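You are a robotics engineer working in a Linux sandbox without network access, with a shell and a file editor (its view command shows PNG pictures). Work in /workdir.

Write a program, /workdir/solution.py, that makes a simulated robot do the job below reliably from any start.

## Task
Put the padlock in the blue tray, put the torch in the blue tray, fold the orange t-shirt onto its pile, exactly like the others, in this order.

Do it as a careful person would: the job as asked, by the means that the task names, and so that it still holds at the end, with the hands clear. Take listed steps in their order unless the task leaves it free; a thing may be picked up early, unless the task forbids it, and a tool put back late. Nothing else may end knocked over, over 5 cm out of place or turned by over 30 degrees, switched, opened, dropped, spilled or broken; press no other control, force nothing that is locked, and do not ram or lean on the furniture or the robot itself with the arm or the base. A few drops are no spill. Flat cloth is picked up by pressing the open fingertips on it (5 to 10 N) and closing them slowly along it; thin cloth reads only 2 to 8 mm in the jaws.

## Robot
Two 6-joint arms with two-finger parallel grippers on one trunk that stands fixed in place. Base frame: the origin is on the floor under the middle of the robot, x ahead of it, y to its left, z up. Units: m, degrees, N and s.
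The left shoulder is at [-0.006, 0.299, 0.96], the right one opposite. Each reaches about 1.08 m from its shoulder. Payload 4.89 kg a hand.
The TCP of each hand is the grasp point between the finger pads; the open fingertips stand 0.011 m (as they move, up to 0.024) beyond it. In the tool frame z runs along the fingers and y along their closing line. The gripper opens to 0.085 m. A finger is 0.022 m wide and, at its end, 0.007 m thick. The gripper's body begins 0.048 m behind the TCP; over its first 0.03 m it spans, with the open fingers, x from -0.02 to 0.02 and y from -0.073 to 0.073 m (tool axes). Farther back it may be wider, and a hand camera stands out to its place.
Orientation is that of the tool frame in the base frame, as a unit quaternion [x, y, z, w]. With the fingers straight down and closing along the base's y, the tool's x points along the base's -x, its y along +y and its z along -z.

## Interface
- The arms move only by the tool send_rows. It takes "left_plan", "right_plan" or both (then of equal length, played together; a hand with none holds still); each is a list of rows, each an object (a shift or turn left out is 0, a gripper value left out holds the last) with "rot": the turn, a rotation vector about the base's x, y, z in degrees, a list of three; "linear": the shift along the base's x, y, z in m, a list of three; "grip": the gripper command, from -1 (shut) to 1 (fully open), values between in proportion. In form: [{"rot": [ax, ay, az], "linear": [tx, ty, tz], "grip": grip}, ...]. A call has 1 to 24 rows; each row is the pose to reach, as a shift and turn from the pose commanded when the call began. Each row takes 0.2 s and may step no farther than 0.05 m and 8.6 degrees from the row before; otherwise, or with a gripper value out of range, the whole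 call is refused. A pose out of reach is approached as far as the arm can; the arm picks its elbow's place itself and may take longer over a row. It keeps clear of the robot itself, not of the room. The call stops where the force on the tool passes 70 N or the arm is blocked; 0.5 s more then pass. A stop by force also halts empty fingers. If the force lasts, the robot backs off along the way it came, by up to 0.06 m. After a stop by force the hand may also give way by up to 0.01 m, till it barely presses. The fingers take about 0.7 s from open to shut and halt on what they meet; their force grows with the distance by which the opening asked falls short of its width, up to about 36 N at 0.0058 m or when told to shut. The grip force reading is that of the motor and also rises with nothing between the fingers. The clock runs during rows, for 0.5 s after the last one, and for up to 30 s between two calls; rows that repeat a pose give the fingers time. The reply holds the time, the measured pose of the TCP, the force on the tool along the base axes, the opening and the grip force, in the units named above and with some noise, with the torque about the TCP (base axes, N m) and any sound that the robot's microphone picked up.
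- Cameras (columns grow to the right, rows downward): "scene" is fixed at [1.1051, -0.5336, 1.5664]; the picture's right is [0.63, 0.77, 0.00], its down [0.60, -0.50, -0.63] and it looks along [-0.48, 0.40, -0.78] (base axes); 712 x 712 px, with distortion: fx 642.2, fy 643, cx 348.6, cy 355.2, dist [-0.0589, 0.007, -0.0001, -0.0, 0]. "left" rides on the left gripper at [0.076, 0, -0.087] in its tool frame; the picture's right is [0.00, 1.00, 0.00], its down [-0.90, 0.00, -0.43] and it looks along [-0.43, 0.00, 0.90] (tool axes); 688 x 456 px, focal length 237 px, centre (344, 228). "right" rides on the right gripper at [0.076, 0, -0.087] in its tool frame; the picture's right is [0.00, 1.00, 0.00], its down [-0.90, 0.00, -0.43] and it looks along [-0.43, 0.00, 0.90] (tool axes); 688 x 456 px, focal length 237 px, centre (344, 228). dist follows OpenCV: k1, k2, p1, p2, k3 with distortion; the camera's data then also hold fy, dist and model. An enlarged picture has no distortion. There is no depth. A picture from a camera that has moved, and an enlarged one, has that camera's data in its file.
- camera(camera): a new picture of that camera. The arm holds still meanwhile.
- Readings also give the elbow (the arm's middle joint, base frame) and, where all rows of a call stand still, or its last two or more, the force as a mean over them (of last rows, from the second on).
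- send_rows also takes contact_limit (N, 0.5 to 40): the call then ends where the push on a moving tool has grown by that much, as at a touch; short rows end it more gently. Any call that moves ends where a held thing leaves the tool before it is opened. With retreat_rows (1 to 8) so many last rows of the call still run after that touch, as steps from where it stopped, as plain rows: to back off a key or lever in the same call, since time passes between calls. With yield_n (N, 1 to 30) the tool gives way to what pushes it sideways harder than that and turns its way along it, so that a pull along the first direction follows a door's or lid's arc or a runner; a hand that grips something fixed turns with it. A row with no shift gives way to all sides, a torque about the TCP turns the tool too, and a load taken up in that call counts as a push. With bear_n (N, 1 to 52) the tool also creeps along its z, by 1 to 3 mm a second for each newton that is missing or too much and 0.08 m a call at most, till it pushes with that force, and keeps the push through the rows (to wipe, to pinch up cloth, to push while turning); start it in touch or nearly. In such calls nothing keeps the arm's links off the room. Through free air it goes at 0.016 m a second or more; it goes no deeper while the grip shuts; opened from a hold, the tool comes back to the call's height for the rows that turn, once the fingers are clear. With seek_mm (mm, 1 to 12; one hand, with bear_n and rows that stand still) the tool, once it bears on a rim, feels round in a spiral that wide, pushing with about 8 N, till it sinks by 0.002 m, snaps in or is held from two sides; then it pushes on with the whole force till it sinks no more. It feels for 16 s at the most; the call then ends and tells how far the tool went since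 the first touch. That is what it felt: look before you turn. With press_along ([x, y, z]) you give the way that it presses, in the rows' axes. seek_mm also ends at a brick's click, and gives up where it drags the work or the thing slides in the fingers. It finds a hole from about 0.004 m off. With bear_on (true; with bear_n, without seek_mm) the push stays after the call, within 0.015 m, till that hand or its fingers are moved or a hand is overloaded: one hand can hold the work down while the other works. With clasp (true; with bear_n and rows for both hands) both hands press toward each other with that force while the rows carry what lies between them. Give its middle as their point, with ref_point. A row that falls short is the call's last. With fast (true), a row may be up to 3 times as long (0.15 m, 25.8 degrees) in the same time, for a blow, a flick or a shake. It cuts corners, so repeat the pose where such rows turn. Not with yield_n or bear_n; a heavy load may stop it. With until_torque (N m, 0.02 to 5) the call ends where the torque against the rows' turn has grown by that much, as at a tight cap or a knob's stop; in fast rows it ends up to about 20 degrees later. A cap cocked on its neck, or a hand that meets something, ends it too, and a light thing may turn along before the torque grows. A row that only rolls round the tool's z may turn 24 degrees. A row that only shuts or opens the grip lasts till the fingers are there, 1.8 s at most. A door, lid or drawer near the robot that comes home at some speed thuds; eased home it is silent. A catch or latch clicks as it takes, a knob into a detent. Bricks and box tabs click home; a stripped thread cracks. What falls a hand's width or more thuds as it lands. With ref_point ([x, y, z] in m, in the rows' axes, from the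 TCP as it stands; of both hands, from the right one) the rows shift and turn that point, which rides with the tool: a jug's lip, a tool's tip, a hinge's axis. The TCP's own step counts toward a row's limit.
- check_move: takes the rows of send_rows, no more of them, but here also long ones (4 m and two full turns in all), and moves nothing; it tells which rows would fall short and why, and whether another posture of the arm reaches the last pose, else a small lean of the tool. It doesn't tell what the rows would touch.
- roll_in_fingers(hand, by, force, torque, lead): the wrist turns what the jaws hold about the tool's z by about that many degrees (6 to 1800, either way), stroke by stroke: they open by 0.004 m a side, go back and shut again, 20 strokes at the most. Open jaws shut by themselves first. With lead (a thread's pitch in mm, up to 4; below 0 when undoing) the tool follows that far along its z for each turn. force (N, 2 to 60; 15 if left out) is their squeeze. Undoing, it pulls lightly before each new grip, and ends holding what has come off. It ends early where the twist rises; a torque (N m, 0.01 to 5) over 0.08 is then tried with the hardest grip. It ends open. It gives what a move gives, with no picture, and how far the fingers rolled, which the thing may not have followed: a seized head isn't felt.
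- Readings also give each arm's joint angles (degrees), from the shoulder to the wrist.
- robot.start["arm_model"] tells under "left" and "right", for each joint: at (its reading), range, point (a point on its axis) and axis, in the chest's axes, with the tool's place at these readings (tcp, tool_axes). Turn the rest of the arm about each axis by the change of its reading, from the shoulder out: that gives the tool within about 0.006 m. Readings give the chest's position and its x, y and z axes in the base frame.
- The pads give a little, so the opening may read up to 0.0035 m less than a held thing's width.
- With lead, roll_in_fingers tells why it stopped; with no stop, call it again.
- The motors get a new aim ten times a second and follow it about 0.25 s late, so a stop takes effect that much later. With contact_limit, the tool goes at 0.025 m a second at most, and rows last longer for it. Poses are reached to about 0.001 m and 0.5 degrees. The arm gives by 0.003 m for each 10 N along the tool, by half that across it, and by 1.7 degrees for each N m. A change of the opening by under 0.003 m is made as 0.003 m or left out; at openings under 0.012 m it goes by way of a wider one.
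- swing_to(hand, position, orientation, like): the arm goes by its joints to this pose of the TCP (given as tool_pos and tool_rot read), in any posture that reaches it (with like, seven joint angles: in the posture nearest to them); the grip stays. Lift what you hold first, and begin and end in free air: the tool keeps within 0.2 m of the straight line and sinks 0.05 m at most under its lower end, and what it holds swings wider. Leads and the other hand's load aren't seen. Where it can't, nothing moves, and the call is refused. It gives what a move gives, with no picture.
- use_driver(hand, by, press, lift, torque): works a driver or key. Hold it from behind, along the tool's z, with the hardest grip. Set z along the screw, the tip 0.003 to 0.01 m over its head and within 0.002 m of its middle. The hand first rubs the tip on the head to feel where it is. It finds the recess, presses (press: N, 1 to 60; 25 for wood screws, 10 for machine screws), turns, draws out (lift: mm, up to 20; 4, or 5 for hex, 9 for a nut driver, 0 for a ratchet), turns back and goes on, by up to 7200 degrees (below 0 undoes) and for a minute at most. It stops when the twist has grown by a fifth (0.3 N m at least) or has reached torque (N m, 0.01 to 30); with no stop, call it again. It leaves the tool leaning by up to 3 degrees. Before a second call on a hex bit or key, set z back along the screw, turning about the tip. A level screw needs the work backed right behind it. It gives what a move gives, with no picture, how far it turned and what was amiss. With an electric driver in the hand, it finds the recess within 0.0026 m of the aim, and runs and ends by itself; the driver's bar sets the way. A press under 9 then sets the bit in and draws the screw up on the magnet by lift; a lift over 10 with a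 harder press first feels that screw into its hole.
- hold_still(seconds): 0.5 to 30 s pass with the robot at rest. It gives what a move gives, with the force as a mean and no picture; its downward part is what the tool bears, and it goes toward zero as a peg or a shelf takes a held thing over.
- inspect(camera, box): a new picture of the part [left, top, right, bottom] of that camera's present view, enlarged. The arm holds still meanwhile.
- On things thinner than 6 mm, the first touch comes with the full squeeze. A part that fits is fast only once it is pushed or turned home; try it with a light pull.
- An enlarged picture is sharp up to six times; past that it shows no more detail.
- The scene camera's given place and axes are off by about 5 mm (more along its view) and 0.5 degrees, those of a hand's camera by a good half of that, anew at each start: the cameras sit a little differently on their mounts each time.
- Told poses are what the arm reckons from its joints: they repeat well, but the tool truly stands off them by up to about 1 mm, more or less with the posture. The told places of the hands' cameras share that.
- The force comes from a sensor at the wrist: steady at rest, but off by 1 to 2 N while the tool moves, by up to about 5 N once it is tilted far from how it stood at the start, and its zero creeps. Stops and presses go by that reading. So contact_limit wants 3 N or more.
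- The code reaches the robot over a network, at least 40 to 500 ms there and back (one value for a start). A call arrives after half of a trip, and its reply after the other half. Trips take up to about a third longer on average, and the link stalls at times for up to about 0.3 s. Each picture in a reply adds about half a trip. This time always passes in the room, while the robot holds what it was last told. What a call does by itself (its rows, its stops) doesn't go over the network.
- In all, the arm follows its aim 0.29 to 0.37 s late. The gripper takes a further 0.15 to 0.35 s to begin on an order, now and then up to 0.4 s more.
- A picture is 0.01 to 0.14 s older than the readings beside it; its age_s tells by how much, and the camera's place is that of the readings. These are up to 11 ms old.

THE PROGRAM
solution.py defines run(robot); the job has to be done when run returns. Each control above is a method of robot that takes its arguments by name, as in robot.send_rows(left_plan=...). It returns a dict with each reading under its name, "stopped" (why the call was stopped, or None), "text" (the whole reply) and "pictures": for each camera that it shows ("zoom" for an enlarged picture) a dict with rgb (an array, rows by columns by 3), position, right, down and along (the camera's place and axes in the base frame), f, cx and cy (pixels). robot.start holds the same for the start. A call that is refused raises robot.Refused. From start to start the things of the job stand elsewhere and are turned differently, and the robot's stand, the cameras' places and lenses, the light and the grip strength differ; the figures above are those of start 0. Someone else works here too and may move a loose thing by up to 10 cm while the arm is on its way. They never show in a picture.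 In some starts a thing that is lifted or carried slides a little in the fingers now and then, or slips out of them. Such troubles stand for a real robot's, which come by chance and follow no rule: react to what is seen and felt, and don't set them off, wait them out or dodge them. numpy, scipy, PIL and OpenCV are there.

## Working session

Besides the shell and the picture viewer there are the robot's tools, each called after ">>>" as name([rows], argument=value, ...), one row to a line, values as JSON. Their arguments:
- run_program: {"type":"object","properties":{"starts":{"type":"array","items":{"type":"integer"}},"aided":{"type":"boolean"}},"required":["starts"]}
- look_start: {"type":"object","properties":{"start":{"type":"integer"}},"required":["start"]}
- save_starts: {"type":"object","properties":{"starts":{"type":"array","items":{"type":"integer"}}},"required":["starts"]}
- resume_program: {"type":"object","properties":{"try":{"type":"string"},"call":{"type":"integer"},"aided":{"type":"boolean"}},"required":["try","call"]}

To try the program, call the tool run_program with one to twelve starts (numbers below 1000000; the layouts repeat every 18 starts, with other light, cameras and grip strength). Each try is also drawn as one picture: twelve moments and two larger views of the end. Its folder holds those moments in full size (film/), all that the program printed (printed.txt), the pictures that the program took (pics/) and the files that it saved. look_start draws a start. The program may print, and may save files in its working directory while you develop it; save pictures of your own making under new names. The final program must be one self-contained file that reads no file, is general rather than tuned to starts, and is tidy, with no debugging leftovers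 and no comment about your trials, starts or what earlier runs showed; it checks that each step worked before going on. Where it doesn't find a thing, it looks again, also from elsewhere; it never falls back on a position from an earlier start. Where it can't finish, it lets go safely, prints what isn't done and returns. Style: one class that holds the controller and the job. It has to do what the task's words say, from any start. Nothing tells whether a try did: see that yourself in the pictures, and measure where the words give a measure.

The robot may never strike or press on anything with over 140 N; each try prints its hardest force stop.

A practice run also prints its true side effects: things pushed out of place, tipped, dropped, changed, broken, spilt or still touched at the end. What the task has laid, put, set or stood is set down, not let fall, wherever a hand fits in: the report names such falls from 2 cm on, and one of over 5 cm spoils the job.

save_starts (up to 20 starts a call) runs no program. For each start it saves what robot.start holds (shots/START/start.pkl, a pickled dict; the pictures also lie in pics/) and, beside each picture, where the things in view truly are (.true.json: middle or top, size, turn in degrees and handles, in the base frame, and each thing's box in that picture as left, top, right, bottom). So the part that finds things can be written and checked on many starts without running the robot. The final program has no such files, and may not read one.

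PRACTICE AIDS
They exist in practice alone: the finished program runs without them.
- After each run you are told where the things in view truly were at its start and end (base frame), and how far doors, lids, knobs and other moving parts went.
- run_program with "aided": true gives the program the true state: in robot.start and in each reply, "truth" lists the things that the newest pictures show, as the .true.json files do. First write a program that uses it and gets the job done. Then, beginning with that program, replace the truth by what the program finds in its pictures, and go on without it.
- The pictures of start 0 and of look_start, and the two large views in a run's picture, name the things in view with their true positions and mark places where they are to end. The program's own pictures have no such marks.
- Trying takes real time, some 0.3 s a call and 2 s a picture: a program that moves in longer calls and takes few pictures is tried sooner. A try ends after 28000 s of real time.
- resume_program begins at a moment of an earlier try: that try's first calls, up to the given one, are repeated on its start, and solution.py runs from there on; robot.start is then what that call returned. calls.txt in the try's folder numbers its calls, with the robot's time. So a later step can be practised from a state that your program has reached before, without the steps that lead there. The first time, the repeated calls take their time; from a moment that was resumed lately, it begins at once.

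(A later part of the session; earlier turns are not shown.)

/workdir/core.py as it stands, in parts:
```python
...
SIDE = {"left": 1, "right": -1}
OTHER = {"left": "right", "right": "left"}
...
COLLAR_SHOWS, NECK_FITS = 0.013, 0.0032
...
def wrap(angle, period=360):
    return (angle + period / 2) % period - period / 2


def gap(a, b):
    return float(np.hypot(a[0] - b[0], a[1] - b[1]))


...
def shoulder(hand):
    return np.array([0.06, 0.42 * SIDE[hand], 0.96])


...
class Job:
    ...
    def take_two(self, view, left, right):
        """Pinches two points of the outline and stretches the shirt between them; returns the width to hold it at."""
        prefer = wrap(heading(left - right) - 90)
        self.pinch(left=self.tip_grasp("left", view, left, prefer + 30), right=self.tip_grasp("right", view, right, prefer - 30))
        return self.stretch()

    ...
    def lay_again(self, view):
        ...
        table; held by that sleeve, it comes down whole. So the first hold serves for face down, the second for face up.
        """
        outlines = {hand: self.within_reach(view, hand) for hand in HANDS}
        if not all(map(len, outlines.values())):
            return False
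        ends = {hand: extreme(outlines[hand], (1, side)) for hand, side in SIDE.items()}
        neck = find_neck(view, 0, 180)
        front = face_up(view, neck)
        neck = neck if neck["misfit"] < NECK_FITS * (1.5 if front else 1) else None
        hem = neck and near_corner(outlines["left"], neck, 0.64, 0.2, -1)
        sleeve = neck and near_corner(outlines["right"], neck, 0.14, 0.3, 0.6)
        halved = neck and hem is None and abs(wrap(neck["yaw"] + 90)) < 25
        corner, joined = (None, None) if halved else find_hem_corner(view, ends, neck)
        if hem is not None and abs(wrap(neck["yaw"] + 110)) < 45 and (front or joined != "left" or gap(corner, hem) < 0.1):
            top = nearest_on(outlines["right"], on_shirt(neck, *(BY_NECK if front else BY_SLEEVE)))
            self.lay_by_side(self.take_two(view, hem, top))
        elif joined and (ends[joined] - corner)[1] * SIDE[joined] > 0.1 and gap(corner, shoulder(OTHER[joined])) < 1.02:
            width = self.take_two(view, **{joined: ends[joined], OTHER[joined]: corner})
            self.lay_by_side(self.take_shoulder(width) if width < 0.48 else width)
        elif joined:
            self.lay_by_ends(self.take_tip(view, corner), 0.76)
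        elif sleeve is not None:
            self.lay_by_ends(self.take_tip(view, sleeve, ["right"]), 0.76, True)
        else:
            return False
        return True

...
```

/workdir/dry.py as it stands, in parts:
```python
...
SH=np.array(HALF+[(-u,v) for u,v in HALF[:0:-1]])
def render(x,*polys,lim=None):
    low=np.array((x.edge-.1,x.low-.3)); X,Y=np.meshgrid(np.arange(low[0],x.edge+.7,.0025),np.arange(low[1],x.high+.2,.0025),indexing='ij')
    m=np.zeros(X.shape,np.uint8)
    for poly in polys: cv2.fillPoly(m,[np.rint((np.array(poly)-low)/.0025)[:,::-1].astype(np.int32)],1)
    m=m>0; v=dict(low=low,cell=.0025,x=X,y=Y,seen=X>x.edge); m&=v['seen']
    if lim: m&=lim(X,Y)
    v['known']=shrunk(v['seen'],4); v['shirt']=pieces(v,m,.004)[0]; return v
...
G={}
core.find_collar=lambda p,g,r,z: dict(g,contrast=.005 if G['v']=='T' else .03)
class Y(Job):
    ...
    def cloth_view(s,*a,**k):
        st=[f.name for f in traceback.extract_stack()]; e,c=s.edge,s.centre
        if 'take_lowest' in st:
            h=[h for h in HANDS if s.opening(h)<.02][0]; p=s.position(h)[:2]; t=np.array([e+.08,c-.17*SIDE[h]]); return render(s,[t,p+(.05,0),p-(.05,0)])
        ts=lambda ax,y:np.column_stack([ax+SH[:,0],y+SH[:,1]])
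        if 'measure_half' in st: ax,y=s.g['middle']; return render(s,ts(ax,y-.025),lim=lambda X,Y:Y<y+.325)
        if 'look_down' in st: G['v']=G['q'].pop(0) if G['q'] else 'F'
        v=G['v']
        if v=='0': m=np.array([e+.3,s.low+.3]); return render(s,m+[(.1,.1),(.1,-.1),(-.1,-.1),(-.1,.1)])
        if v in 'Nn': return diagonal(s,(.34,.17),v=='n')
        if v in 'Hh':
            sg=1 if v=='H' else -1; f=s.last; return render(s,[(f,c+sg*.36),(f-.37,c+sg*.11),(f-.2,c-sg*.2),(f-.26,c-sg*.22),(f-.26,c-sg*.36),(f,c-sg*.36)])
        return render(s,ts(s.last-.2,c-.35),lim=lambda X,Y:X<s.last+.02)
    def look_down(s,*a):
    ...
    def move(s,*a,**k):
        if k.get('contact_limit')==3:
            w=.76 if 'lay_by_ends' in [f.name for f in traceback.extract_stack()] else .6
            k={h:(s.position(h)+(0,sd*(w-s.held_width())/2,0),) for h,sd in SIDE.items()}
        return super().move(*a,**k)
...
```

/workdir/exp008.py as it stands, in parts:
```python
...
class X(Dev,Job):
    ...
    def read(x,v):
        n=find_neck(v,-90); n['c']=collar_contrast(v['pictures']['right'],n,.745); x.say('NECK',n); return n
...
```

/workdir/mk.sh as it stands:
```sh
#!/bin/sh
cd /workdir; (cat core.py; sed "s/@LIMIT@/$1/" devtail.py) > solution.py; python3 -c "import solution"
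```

View /workdir/view/c1.png

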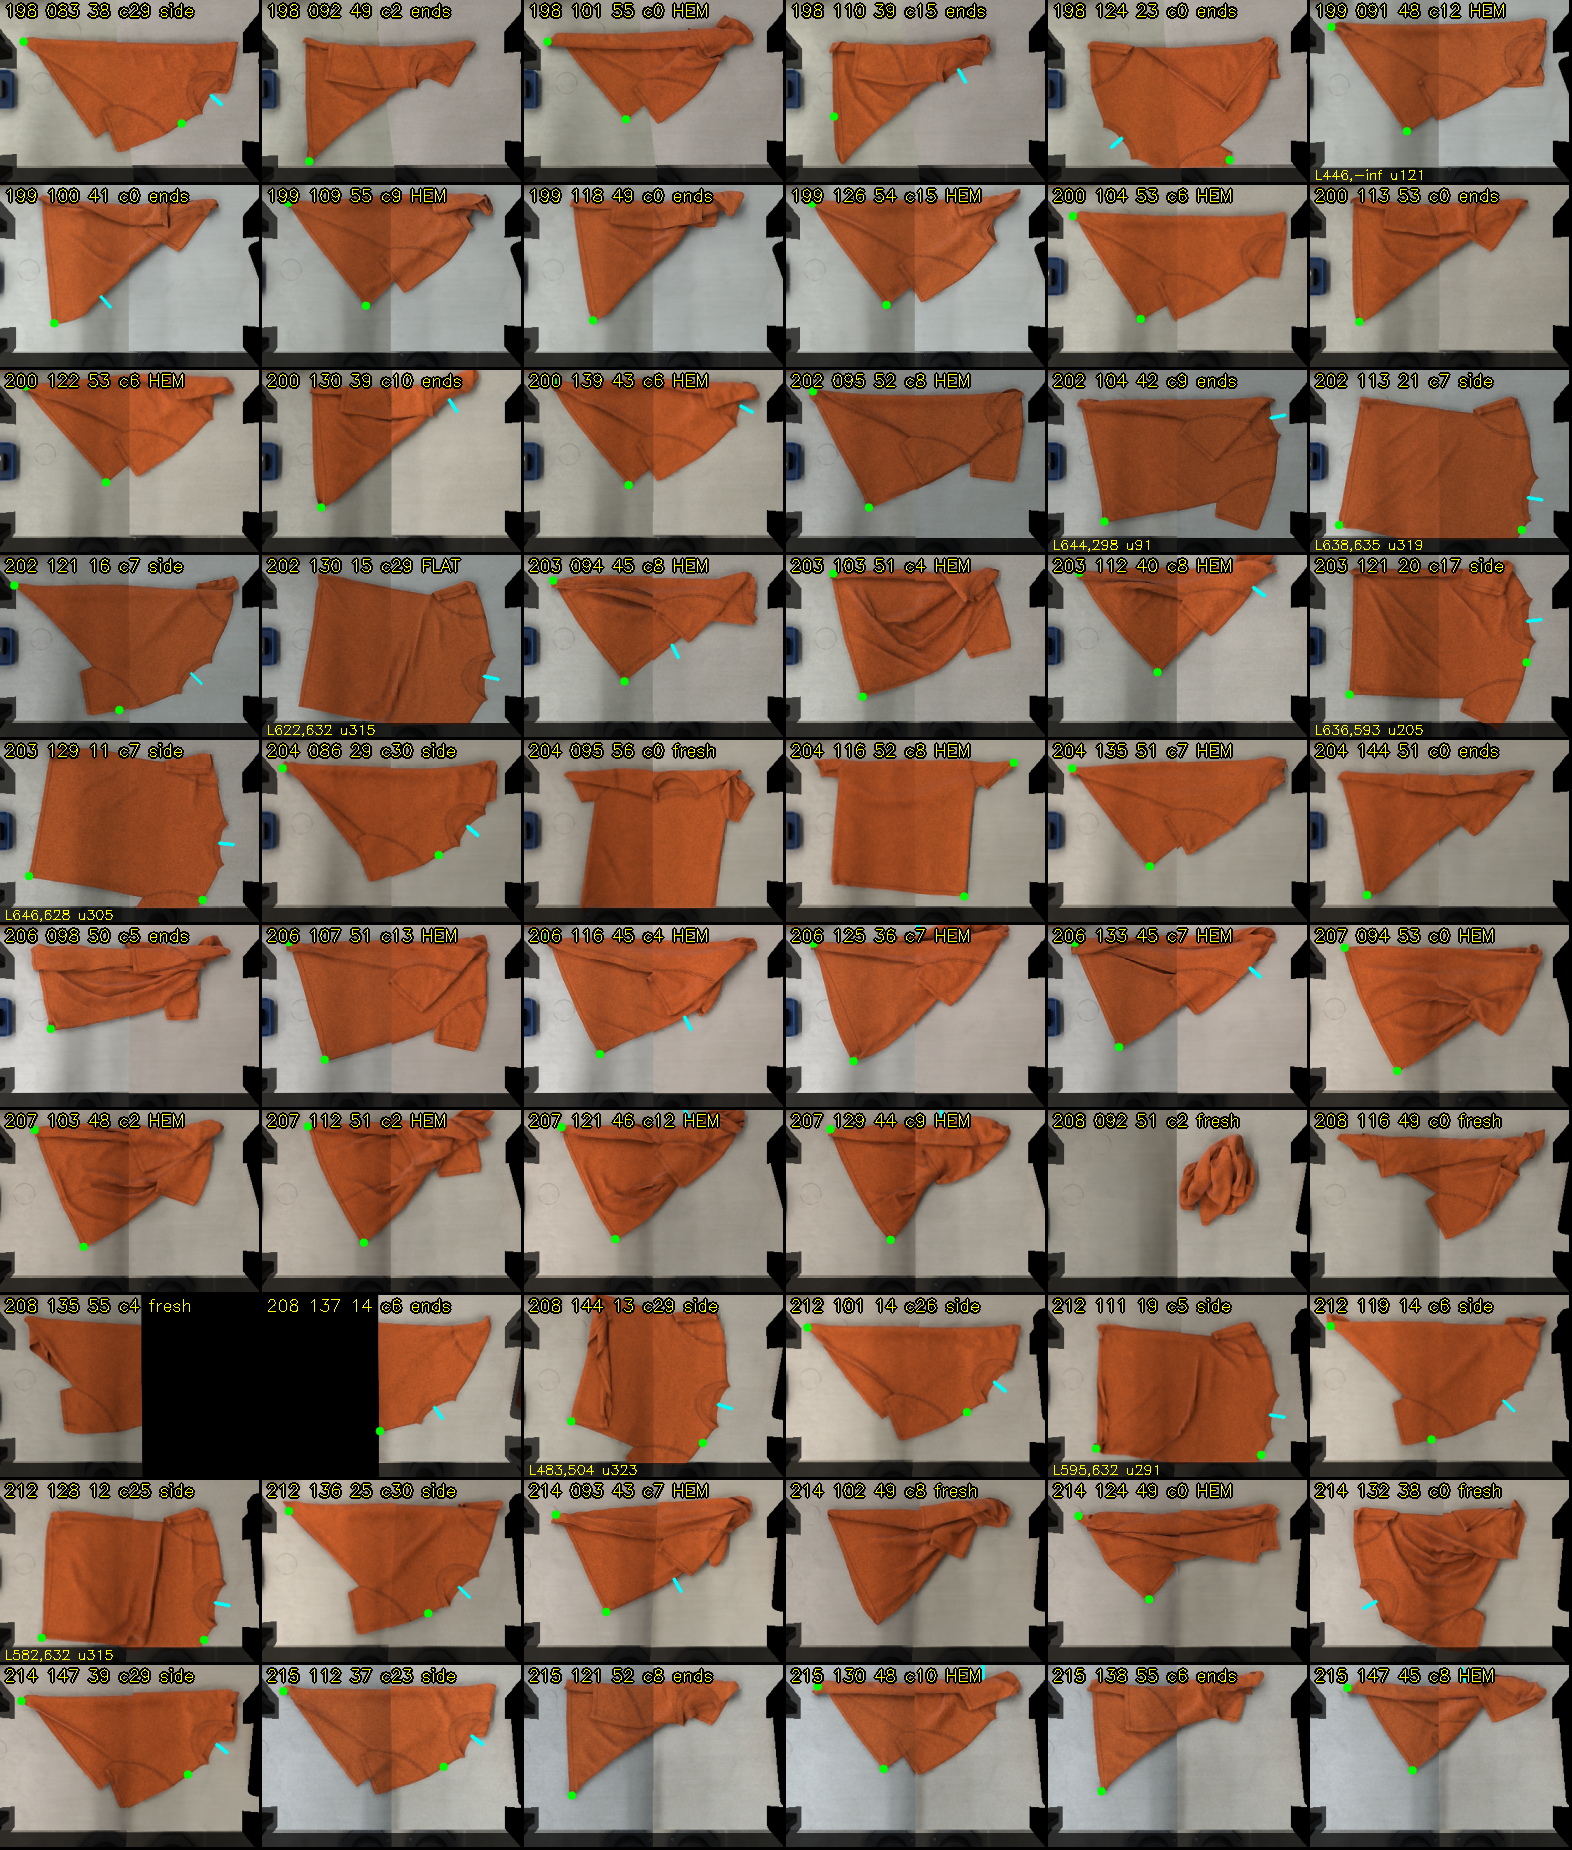

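```bash
cd /workdir && python3 - <<'E'
s=open('core.py').read()
a='''        neck = neck if neck["misfit"] < NECK_FITS * (1.5 if front else 1) else None
'''
b='''        aligned = abs(wrap(neck["yaw"] + 90)) < 22
        neck = neck if neck["misfit"] < NECK_FITS * (1.5 if front or aligned else 1) else None
'''
assert a in s; s=s.replace(a,b)
a='''        halved = neck and hem is None and abs(wrap(neck["yaw"] + 90)) < 25
'''
assert a in s; s=s.replace(a,'''        halved = neck and hem is None and aligned and front
''')
open('core.py','w').write(s)
s=open('dry.py').read()
s=s.replace("""        if 'measure_half' in st""","""        if 'take_shoulder' in st: return render(s,np.column_stack([e+.09+SH[:,1],c+SH[:,0]]),lim=lambda X,Y:X<e+.45)
        if 'measure_half' in st""")
s=s.replace("""w=.76 if 'lay_by_ends' in [f.name for f in traceback.extract_stack()] else .6""","""st=[f.name for f in traceback.extract_stack()]; w=.76 if 'lay_by_ends' in st else .44 if 'take_two' in st and G['v'] in 'Hh' else .6""")
s=s.replace("contrast=.005 if G['v']=='T' else .03","contrast=.005 if G['v'] in 'THh' else .03")
s=s.replace("return render(s,ts(s.last-.2,c-.35),lim=lambda X,Y:X<s.last+.02)","return render(s,ts(s.last-(.14 if v=='T' else .26),c-.35),lim=lambda X,Y:X<s.last+.02)")
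open('dry.py','w').write(s)
E
(python3 dry.py HT > /tmp/a.txt &  python3 dry.py NT 0 1 3 4 14 16 17 > /tmp/b.txt; python3 dry.py hT 0 3 4 14 >> /tmp/b.txt; wait); cat /tmp/a.txt; echo; cat /tmp/b.txt
```

```text
0 e0.60 c-0.26 t 227 w0.34 ax0.19 (0.79, -0.51, -50) (0.79, -0.51, -46) {}
1 e0.50 c0.00 t 217 w0.43 ax0.23 (0.68, -0.31, 0) (0.68, -0.31, 0) {}
2 e0.50 c-0.06 t 220 w0.43 ax0.23 (0.68, -0.31, 0) (0.68, -0.31, 0) {}
3 e0.45 c-0.01 t 212 w0.43 ax0.26 (0.66, -0.36, -10) (0.66, -0.36, -10) {}
4 e0.55 c-0.11 t 228 w0.37 ax0.21 (0.76, -0.34, -18) (0.76, -0.34, -18) {}
5 e0.45 c-0.01 t 210 w0.43 ax0.26 (0.64, -0.35, -5) (0.64, -0.35, -5) {}
6 e0.55 c-0.11 t 215 w0.37 ax0.21 (0.76, -0.34, -18) (0.76, -0.34, -18) {}
7 e0.50 c-0.06 t 220 w0.43 ax0.23 (0.68, -0.31, 0) (0.68, -0.31, 0) {}
8 e0.45 c-0.11 t 215 w0.43 ax0.26 (0.64, -0.35, -5) (0.64, -0.35, -5) {}
9 e0.55 c0.07 t 213 w0.41 ax0.22 (0.73, -0.28, 0) (0.73, -0.28, 0) {}
10 e0.45 c0.00 t 211 w0.43 ax0.26 (0.66, -0.36, -10) (0.66, -0.36, -10) {}
12 e0.45 c0.07 t 217 w0.43 ax0.26 (0.64, -0.31, 5) (0.64, -0.31, 5) {('lay_on_pile', 'clear'): ((0.03), [0.49, -0.37, 1.31], [0.77, -0.36, 1.32])}
13 e0.45 c-0.11 t 216 w0.43 ax0.26 (0.64, -0.35, -5) (0.64, -0.35, -5) {}
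14 e0.60 c0.08 t 211 w0.38 ax0.20 (0.78, -0.25, 0) (0.78, -0.25, 0) {}
15 e0.60 c0.08 t 202 w0.38 ax0.20 (0.78, -0.25, 0) (0.78, -0.25, 0) {}
16 e0.60 c0.08 t 210 w0.38 ax0.20 (0.8, -0.27, -8) (0.8, -0.27, -8) {}
17 e0.55 c0.07 t 204 w0.41 ax0.22 (0.73, -0.28, 0) (0.73, -0.28, 0) {}

0 e0.60 c-0.26 t 212 w0.34 ax0.19 (0.79, -0.51, -50) (0.79, -0.51, -46) {}
1 e0.50 c0.00 t 202 w0.43 ax0.23 (0.68, -0.31, 0) (0.68, -0.31, 0) {}
3 e0.45 c-0.01 t 197 w0.43 ax0.26 (0.66, -0.36, -10) (0.66, -0.36, -10) {}
4 e0.55 c-0.11 t 213 w0.37 ax0.21 (0.76, -0.34, -18) (0.76, -0.34, -18) {}
14 e0.60 c0.08 t 196 w0.38 ax0.20 (0.78, -0.25, 0) (0.78, -0.25, 0) {}
16 e0.60 c0.08 t 195 w0.38 ax0.20 (0.8, -0.27, -8) (0.8, -0.27, -8) {}
17 e0.55 c0.07 t 190 w0.41 ax0.22 (0.73, -0.28, 0) (0.73, -0.28, 0) {}
0 e0.60 c-0.26 t 229 w0.34 ax0.19 (0.79, -0.51, -50) (0.79, -0.51, -46) {('take_two', 'clear'): ((-0.043), [0.69, -0.36, 0.81], [1.03, -0.59, 0.81])}
3 e0.45 c-0.01 t 213 w0.43 ax0.26 (0.66, -0.36, -10) (0.66, -0.36, -10) {}
4 e0.55 c-0.11 t 229 w0.37 ax0.21 (0.76, -0.34, -18) (0.76, -0.34, -18) {}
14 e0.60 c0.08 t 211 w0.38 ax0.20 (0.78, -0.25, 0) (0.78, -0.25, 0) {}
```

```bash
cd /workdir && python3 - <<'E'
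s=open('core.py').read()
a='''        elif joined and (ends[joined] - corner)[1] * SIDE[joined] > 0.1 and gap(corner, shoulder(OTHER[joined])) < 1.02:
            width = self.take_two(view, **{joined: ends[joined], OTHER[joined]: corner})
'''
b='''        elif joined == "left" and ends["left"][1] - corner[1] > 0.1 and gap(corner, shoulder("right")) < 1.02:
            width = self.take_two(view, ends["left"], corner)
'''
assert a in s; s=s.replace(a,b); open('core.py','w').write(s)
E
python3 dry.py HT 4 && ./mk.sh 5600
```

```text
4 e0.55 c-0.11 t 228 w0.37 ax0.21 (0.76, -0.34, -18) (0.76, -0.34, -18) {}
```

>>> run_program(starts=[216,217,219,220,222,225,226,227,228,230,231,233])

```text
start 216: the program ran to its end; ended at 501 s after 210 calls; force stops 0; side effects: crew pile was pushed out of place; crew tray was pushed out of place; crew tee is still touched; picture: runs/014_start216/film.png
truly, at the start (base frame, m): padlock middle [0.725, -0.042, 0.749], turned -107.0 degrees; blue tray inside top [0.87, 0.0, 0.744], turned -90.0 degrees; torch middle [0.843, -0.181, 0.754], turned -125.0 degrees; orange t-shirt middle [0.901, -0.423, 0.781], its own corners (two of the hem, then the upper outer ends) [[0.783, -0.343, 0.742], [0.907, -0.405, 0.741], [0.797, -0.472, 0.743], [0.857, -0.328, 0.741]], the middle of its top edge [1.033, -0.471, 0.749], 13% lying open
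truly, at the end (base frame, m): padlock middle [0.873, 0.28, 0.753], turned -90.0 degrees; blue tray inside top [0.87, 0.244, 0.744], turned -90.0 degrees; torch middle [0.875, 0.213, 0.758], turned -90.0 degrees; orange t-shirt middle [0.775, -0.41, 0.804], its own corners (two of the hem, then the upper outer ends) [[0.643, -0.427, 0.781], [0.684, -0.275, 0.746], [0.849, -0.485, 0.784], [0.772, -0.509, 0.78]], the middle of its top edge [0.947, -0.564, 0.787], 26% lying open; folded orange t-shirt middle [0.789, -0.489, 0.769], turned -143.0 degrees; folded orange t-shirt middle [0.773, -0.504, 0.749], turned -142.0 degrees
timeout

start 217: the program ran to its end; ended at 567 s after 221 calls; force stops 0; side effects: crew tray was pushed out of place; crew pile was pushed out of place; crew tee is still touched; picture: runs/014_start217/film.png
truly, at the start (base frame, m): padlock middle [0.566, 0.148, 0.749], turned -159.0 degrees; blue tray inside top [0.77, 0.3, 0.744], turned -90.0 degrees; torch middle [0.607, 0.275, 0.754], turned 115.0 degrees; orange t-shirt middle [0.8, -0.105, 0.781], its own corners (two of the hem, then the upper outer ends) [[0.691, -0.014, 0.742], [0.807, -0.088, 0.741], [0.692, -0.144, 0.743], [0.765, -0.006, 0.741]], the middle of its top edge [0.927, -0.166, 0.749], 13% lying open; blue tray middle [0.77, 0.3, 0.757], turned -90.0 degrees
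truly, at the end (base frame, m): padlock middle [0.772, 0.576, 0.753], turned -90.0 degrees; blue tray inside top [0.77, 0.544, 0.744], turned -90.0 degrees; torch middle [0.77, 0.511, 0.758], turned 90.0 degrees; orange t-shirt middle [0.683, -0.367, 1.116], its own corners (two of the hem, then the upper outer ends) [[0.845, -0.402, 0.914], [0.776, -0.379, 1.28], [0.724, -0.386, 1.13], [0.728, -0.32, 0.809]], the middle of its top edge [0.851, -0.372, 1.16], 8% lying open
fold error 0.033
timeout

start 219: the program ran to its end; ended at 584 s after 228 calls; force stops 0; side effects: crew pile was pushed out of place; crew tray was pushed out of place; crew tee is still touched; picture: runs/014_start219/film.png
truly, at the start (base frame, m): padlock middle [0.617, 0.096, 0.749], turned 162.0 degrees; blue tray inside top [0.72, 0.25, 0.744], turned -90.0 degrees; torch middle [0.599, 0.362, 0.754], turned 121.0 degrees; orange t-shirt middle [0.678, -0.18, 0.781], its own corners (two of the hem, then the upper outer ends) [[0.542, -0.137, 0.742], [0.678, -0.162, 0.741], [0.592, -0.257, 0.743], [0.608, -0.102, 0.741]], the middle of its top edge [0.818, -0.188, 0.749], 13% lying open; blue tray middle [0.72, 0.25, 0.757], turned -90.0 degrees
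truly, at the end (base frame, m): padlock middle [0.717, 0.526, 0.753], turned 90.0 degrees; blue tray inside top [0.72, 0.491, 0.744], turned -90.0 degrees; torch middle [0.72, 0.46, 0.758], turned 90.0 degrees; orange t-shirt middle [0.649, -0.238, 0.831], its own corners (two of the hem, then the upper outer ends) [[0.585, -0.098, 0.742], [0.601, -0.232, 0.742], [0.637, -0.216, 0.816], [0.658, -0.121, 0.75]], the middle of its top edge [0.66, -0.176, 0.783], 13% lying open
fold error 0.0734
timeout

start 220: the program ran to its end; ended at 315 s after 148 calls; force stops 0; side effects: none; picture: runs/014_start220/film.png
truly, at the start (base frame, m): padlock middle [0.689, 0.217, 0.749], turned -103.0 degrees; blue tray inside top [0.82, 0.15, 0.744], turned -90.0 degrees; torch middle [0.624, 0.13, 0.754], turned 106.0 degrees; orange t-shirt middle [0.863, -0.338, 0.781], its own corners (two of the hem, then the upper outer ends) [[0.737, -0.271, 0.742], [0.866, -0.32, 0.741], [0.765, -0.399, 0.743], [0.808, -0.248, 0.741]], the middle of its top edge [0.999, -0.371, 0.749], 13% lying open; blue tray middle [0.82, 0.15, 0.757], turned -90.0 degrees
truly, at the end (base frame, m): padlock middle [0.821, 0.183, 0.753], turned -91.0 degrees; blue tray inside top [0.82, 0.15, 0.744], turned -90.0 degrees; torch middle [0.819, 0.118, 0.758], turned 90.0 degrees; orange t-shirt middle [0.895, -0.737, 0.79], its own corners (two of the hem, then the upper outer ends) [[1.035, -0.668, 0.791], [1.044, -0.807, 0.785], [0.934, -0.693, 0.793], [0.935, -0.731, 0.78]], the middle of its top edge [1.056, -0.664, 0.791], 29% lying open
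fold error 0.0185
ended at 314.8

start 222: the program ran to its end; ended at 154 s after 119 calls; force stops 0; side effects: none; picture: runs/014_start222/film.png
truly, at the start (base frame, m): padlock middle [0.636, -0.077, 0.749], turned 71.0 degrees; blue tray inside top [0.82, 0.15, 0.744], turned -90.0 degrees; torch middle [0.674, 0.257, 0.754], turned -180.0 degrees; orange t-shirt middle [0.823, -0.354, 0.781], its own corners (two of the hem, then the upper outer ends) [[0.698, -0.285, 0.742], [0.827, -0.336, 0.741], [0.723, -0.413, 0.743], [0.77, -0.263, 0.741]], the middle of its top edge [0.959, -0.39, 0.749], 13% lying open; blue tray middle [0.82, 0.15, 0.757], turned -90.0 degrees
truly, at the end (base frame, m): padlock middle [0.816, 0.183, 0.753], turned 91.0 degrees; blue tray inside top [0.818, 0.151, 0.744], turned -89.0 degrees; torch middle [0.719, 0.225, 0.754], turned -176.0 degrees; orange t-shirt middle [0.823, -0.354, 0.781], its own corners (two of the hem, then the upper outer ends) [[0.698, -0.285, 0.742], [0.827, -0.336, 0.741], [0.723, -0.413, 0.743], [0.77, -0.263, 0.741]], the middle of its top edge [0.959, -0.39, 0.749], 13% lying open; blue tray middle [0.818, 0.151, 0.757], turned -89.0 degrees
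Not done: putting the torch in the tray (the torch did not come between the jaws).
Not done: folding the shirt onto its pile.
ended at 154.1

start 225: the program ran to its end; ended at 347 s after 154 calls; force stops 2, the hardest at 70 N; side effects: none; picture: runs/014_start225/film.png
truly, at the start (base frame, m): padlock middle [0.597, 0.438, 0.749], turned 174.0 degrees; blue tray inside top [0.82, 0.4, 0.744], turned -90.0 degrees; torch middle [0.614, 0.319, 0.754], turned 168.0 degrees; orange t-shirt middle [0.876, -0.068, 0.781], its own corners (two of the hem, then the upper outer ends) [[0.733, -0.074, 0.742], [0.87, -0.05, 0.741], [0.822, -0.17, 0.743], [0.784, -0.018, 0.741]], the middle of its top edge [1.011, -0.028, 0.749], 13% lying open; blue tray middle [0.82, 0.4, 0.757], turned -90.0 degrees
truly, at the end (base frame, m): padlock middle [0.815, 0.437, 0.753], turned 90.0 degrees; blue tray inside top [0.821, 0.402, 0.744], turned -90.0 degrees; torch middle [0.818, 0.37, 0.758], turned 90.0 degrees; orange t-shirt middle [0.826, -0.391, 0.79], its own corners (two of the hem, then the upper outer ends) [[0.978, -0.345, 0.78], [0.989, -0.437, 0.781], [0.855, -0.354, 0.796], [0.876, -0.41, 0.78]], the middle of its top edge [0.99, -0.342, 0.795], 28% lying open
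fold error 0.0205
ended at 346.6

start 226: the program ran to its end; ended at 139 s after 127 calls; force stops 0; side effects: crew tray was pushed out of place; picture: runs/014_start226/film.png
truly, at the start (base frame, m): padlock middle [0.602, 0.542, 0.749], turned -1.0 degrees; blue tray inside top [0.65, 0.294, 0.744], turned 90.0 degrees; torch middle [0.513, 0.304, 0.754], turned -10.0 degrees; orange t-shirt middle [0.771, -0.096, 0.781], its own corners (two of the hem, then the upper outer ends) [[0.659, -0.007, 0.742], [0.778, -0.078, 0.741], [0.664, -0.138, 0.743], [0.734, 0.002, 0.741]], the middle of its top edge [0.899, -0.153, 0.749], 13% lying open; blue tray middle [0.65, 0.294, 0.757], turned 90.0 degrees
truly, at the end (base frame, m): padlock middle [0.902, 0.48, 0.753], turned -8.0 degrees; blue tray inside top [0.934, 0.476, 0.744], turned 173.0 degrees; torch middle [0.932, 0.373, 0.754], turned -28.0 degrees; orange t-shirt middle [0.771, -0.096, 0.781], its own corners (two of the hem, then the upper outer ends) [[0.659, -0.007, 0.742], [0.778, -0.078, 0.741], [0.664, -0.138, 0.743], [0.734, 0.002, 0.741]], the middle of its top edge [0.899, -0.153, 0.749], 13% lying open; blue tray middle [0.934, 0.476, 0.757], turned 173.0 degrees; carton of work gloves middle [1.13, 0.52, 0.795], turned -85.0 degrees
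Not done: putting the torch in the tray (the torch has been moved).
Not done: folding the shirt onto its pile.
ended at 138.4

start 227: the program ran to its end; ended at 509 s after 199 calls; force stops 0; side effects: crew pile was pushed out of place; crew tray was pushed out of place; crew tee is still touched; picture: runs/014_start227/film.png
truly, at the start (base frame, m): padlock middle [0.65, 0.431, 0.749], turned -72.0 degrees; blue tray inside top [0.82, 0.35, 0.744], turned -90.0 degrees; torch middle [0.684, 0.234, 0.754], turned 25.0 degrees; orange t-shirt middle [0.884, -0.113, 0.781], its own corners (two of the hem, then the upper outer ends) [[0.775, -0.02, 0.742], [0.891, -0.096, 0.741], [0.775, -0.151, 0.743], [0.85, -0.013, 0.741]], the middle of its top edge [1.01, -0.175, 0.749], 13% lying open; blue tray middle [0.82, 0.35, 0.757], turned -90.0 degrees
truly, at the end (base frame, m): padlock middle [0.821, 0.616, 0.753], turned -90.0 degrees; blue tray inside top [0.819, 0.584, 0.744], turned -90.0 degrees; torch middle [0.816, 0.549, 0.758], turned 90.0 degrees; orange t-shirt middle [0.549, -0.066, 1.22], its own corners (two of the hem, then the upper outer ends) [[0.496, -0.029, 1.145], [0.545, 0.369, 1.322], [0.516, -0.161, 1.158], [0.621, -0.194, 0.98]], the middle of its top edge [0.563, -0.315, 1.203], 14% lying open
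timeout

start 228: the program ran to its end; ended at 448 s after 187 calls; force stops 0; side effects: none; picture: runs/014_start228/film.png
truly, at the start (base frame, m): padlock middle [0.52, 0.48, 0.749], turned -51.0 degrees; blue tray inside top [0.72, 0.45, 0.744], turned -90.0 degrees; torch middle [0.558, 0.31, 0.754], turned -110.0 degrees; orange t-shirt middle [0.695, 0.035, 0.781], its own corners (two of the hem, then the upper outer ends) [[0.58, 0.119, 0.742], [0.701, 0.053, 0.741], [0.59, -0.011, 0.743], [0.654, 0.132, 0.741]], the middle of its top edge [0.826, -0.017, 0.749], 13% lying open; blue tray middle [0.72, 0.45, 0.757], turned -90.0 degrees
truly, at the end (base frame, m): padlock middle [0.719, 0.487, 0.753], turned -91.0 degrees; blue tray inside top [0.719, 0.452, 0.744], turned -91.0 degrees; torch middle [0.719, 0.421, 0.758], turned -91.0 degrees; orange t-shirt middle [0.747, 0.039, 0.743], its own corners (two of the hem, then the upper outer ends) [[0.969, 0.37, 0.758], [0.588, 0.42, 0.742], [0.433, -0.09, 0.678], [0.916, -0.193, 0.75]], the middle of its top edge [0.725, -0.253, 0.743], 87% lying open
Not done: folding the shirt onto its pile (a pinch missed the shirt).
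ended at 447.8

start 230: the program ran to its end; ended at 512 s after 220 calls; force stops 0; side effects: crew tray was pushed out of place; crew pile was pushed out of place; crew pile was pushed out of place; crew tee is still touched; picture: runs/014_start230/film.png
truly, at the start (base frame, m): padlock middle [0.702, 0.565, 0.749], turned 120.0 degrees; blue tray inside top [0.87, 0.4, 0.744], turned -90.0 degrees; torch middle [0.725, 0.459, 0.754], turned -88.0 degrees; orange t-shirt middle [0.916, -0.107, 0.781], its own corners (two of the hem, then the upper outer ends) [[0.803, -0.02, 0.742], [0.923, -0.089, 0.741], [0.81, -0.15, 0.743], [0.877, -0.009, 0.741]], the middle of its top edge [1.045, -0.162, 0.749], 13% lying open
truly, at the end (base frame, m): padlock middle [0.872, 0.673, 0.753], turned 90.0 degrees; blue tray inside top [0.87, 0.642, 0.744], turned -90.0 degrees; torch middle [0.87, 0.607, 0.758], turned -90.0 degrees; orange t-shirt middle [0.888, 0.201, 0.768], its own corners (two of the hem, then the upper outer ends) [[1.009, 0.415, 0.953], [1.044, 0.087, 0.749], [0.743, -0.09, 0.761], [0.778, 0.316, 0.747]], the middle of its top edge [0.63, 0.177, 0.742], 50% lying open; blue tray middle [0.87, 0.642, 0.757], turned -90.0 degrees; carton of work gloves middle [1.28, 0.57, 0.795], turned -85.0 degrees
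fold error 0.0828
timeout

start 231: the program ran to its end; ended at 355 s after 160 calls; force stops 0; side effects: none; picture: runs/014_start231/film.png
truly, at the start (base frame, m): padlock middle [0.667, 0.497, 0.749], turned 3.0 degrees; blue tray inside top [0.87, 0.4, 0.744], turned -90.0 degrees; torch middle [0.698, 0.339, 0.754], turned 149.0 degrees; orange t-shirt middle [0.923, -0.108, 0.781], its own corners (two of the hem, then the upper outer ends) [[0.791, -0.054, 0.742], [0.925, -0.09, 0.741], [0.832, -0.178, 0.743], [0.86, -0.024, 0.741]], the middle of its top edge [1.062, -0.128, 0.749], 13% lying open
truly, at the end (base frame, m): padlock middle [0.868, 0.435, 0.753], turned -90.0 degrees; blue tray inside top [0.87, 0.401, 0.744], turned -90.0 degrees; torch middle [0.868, 0.368, 0.758], turned 90.0 degrees; orange t-shirt middle [0.829, -0.569, 0.793], its own corners (two of the hem, then the upper outer ends) [[0.943, -0.589, 0.781], [0.989, -0.632, 0.781], [0.867, -0.543, 0.804], [0.881, -0.577, 0.78]], the middle of its top edge [1.006, -0.545, 0.784], 28% lying open
fold error 0.0225
ended at 354.5

start 233: the program ran to its end; ended at 542 s after 207 calls; force stops 0; side effects: crew tray was pushed out of place; crew pile was pushed out of place; crew tee is still touched; picture: runs/014_start233/film.png
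truly, at the start (base frame, m): padlock middle [0.66, 0.472, 0.749], turned 133.0 degrees; blue tray inside top [0.82, 0.5, 0.744], turned -90.0 degrees; torch middle [0.627, 0.266, 0.754], turned 61.0 degrees; orange t-shirt middle [0.901, 0.072, 0.781], its own corners (two of the hem, then the upper outer ends) [[0.781, 0.15, 0.742], [0.906, 0.09, 0.741], [0.798, 0.02, 0.743], [0.854, 0.166, 0.741]], the middle of its top edge [1.034, 0.027, 0.749], 13% lying open; blue tray middle [0.82, 0.5, 0.757], turned -90.0 degrees
truly, at the end (base frame, m): padlock middle [0.818, 0.778, 0.753], turned 90.0 degrees; blue tray inside top [0.819, 0.745, 0.744], turned -90.0 degrees; torch middle [0.818, 0.712, 0.758], turned 90.0 degrees; orange t-shirt middle [0.772, 0.185, 0.747], its own corners (two of the hem, then the upper outer ends) [[0.99, 0.049, 0.746], [0.603, 0.085, 0.741], [0.562, 0.155, 0.743], [0.925, 0.077, 0.75]], the middle of its top edge [0.754, 0.013, 0.742], 45% lying open; folded orange t-shirt middle [0.758, -0.254, 0.769], turned -84.0 degrees; folded orange t-shirt middle [0.762, -0.255, 0.749], turned -87.0 degrees
timeout
```

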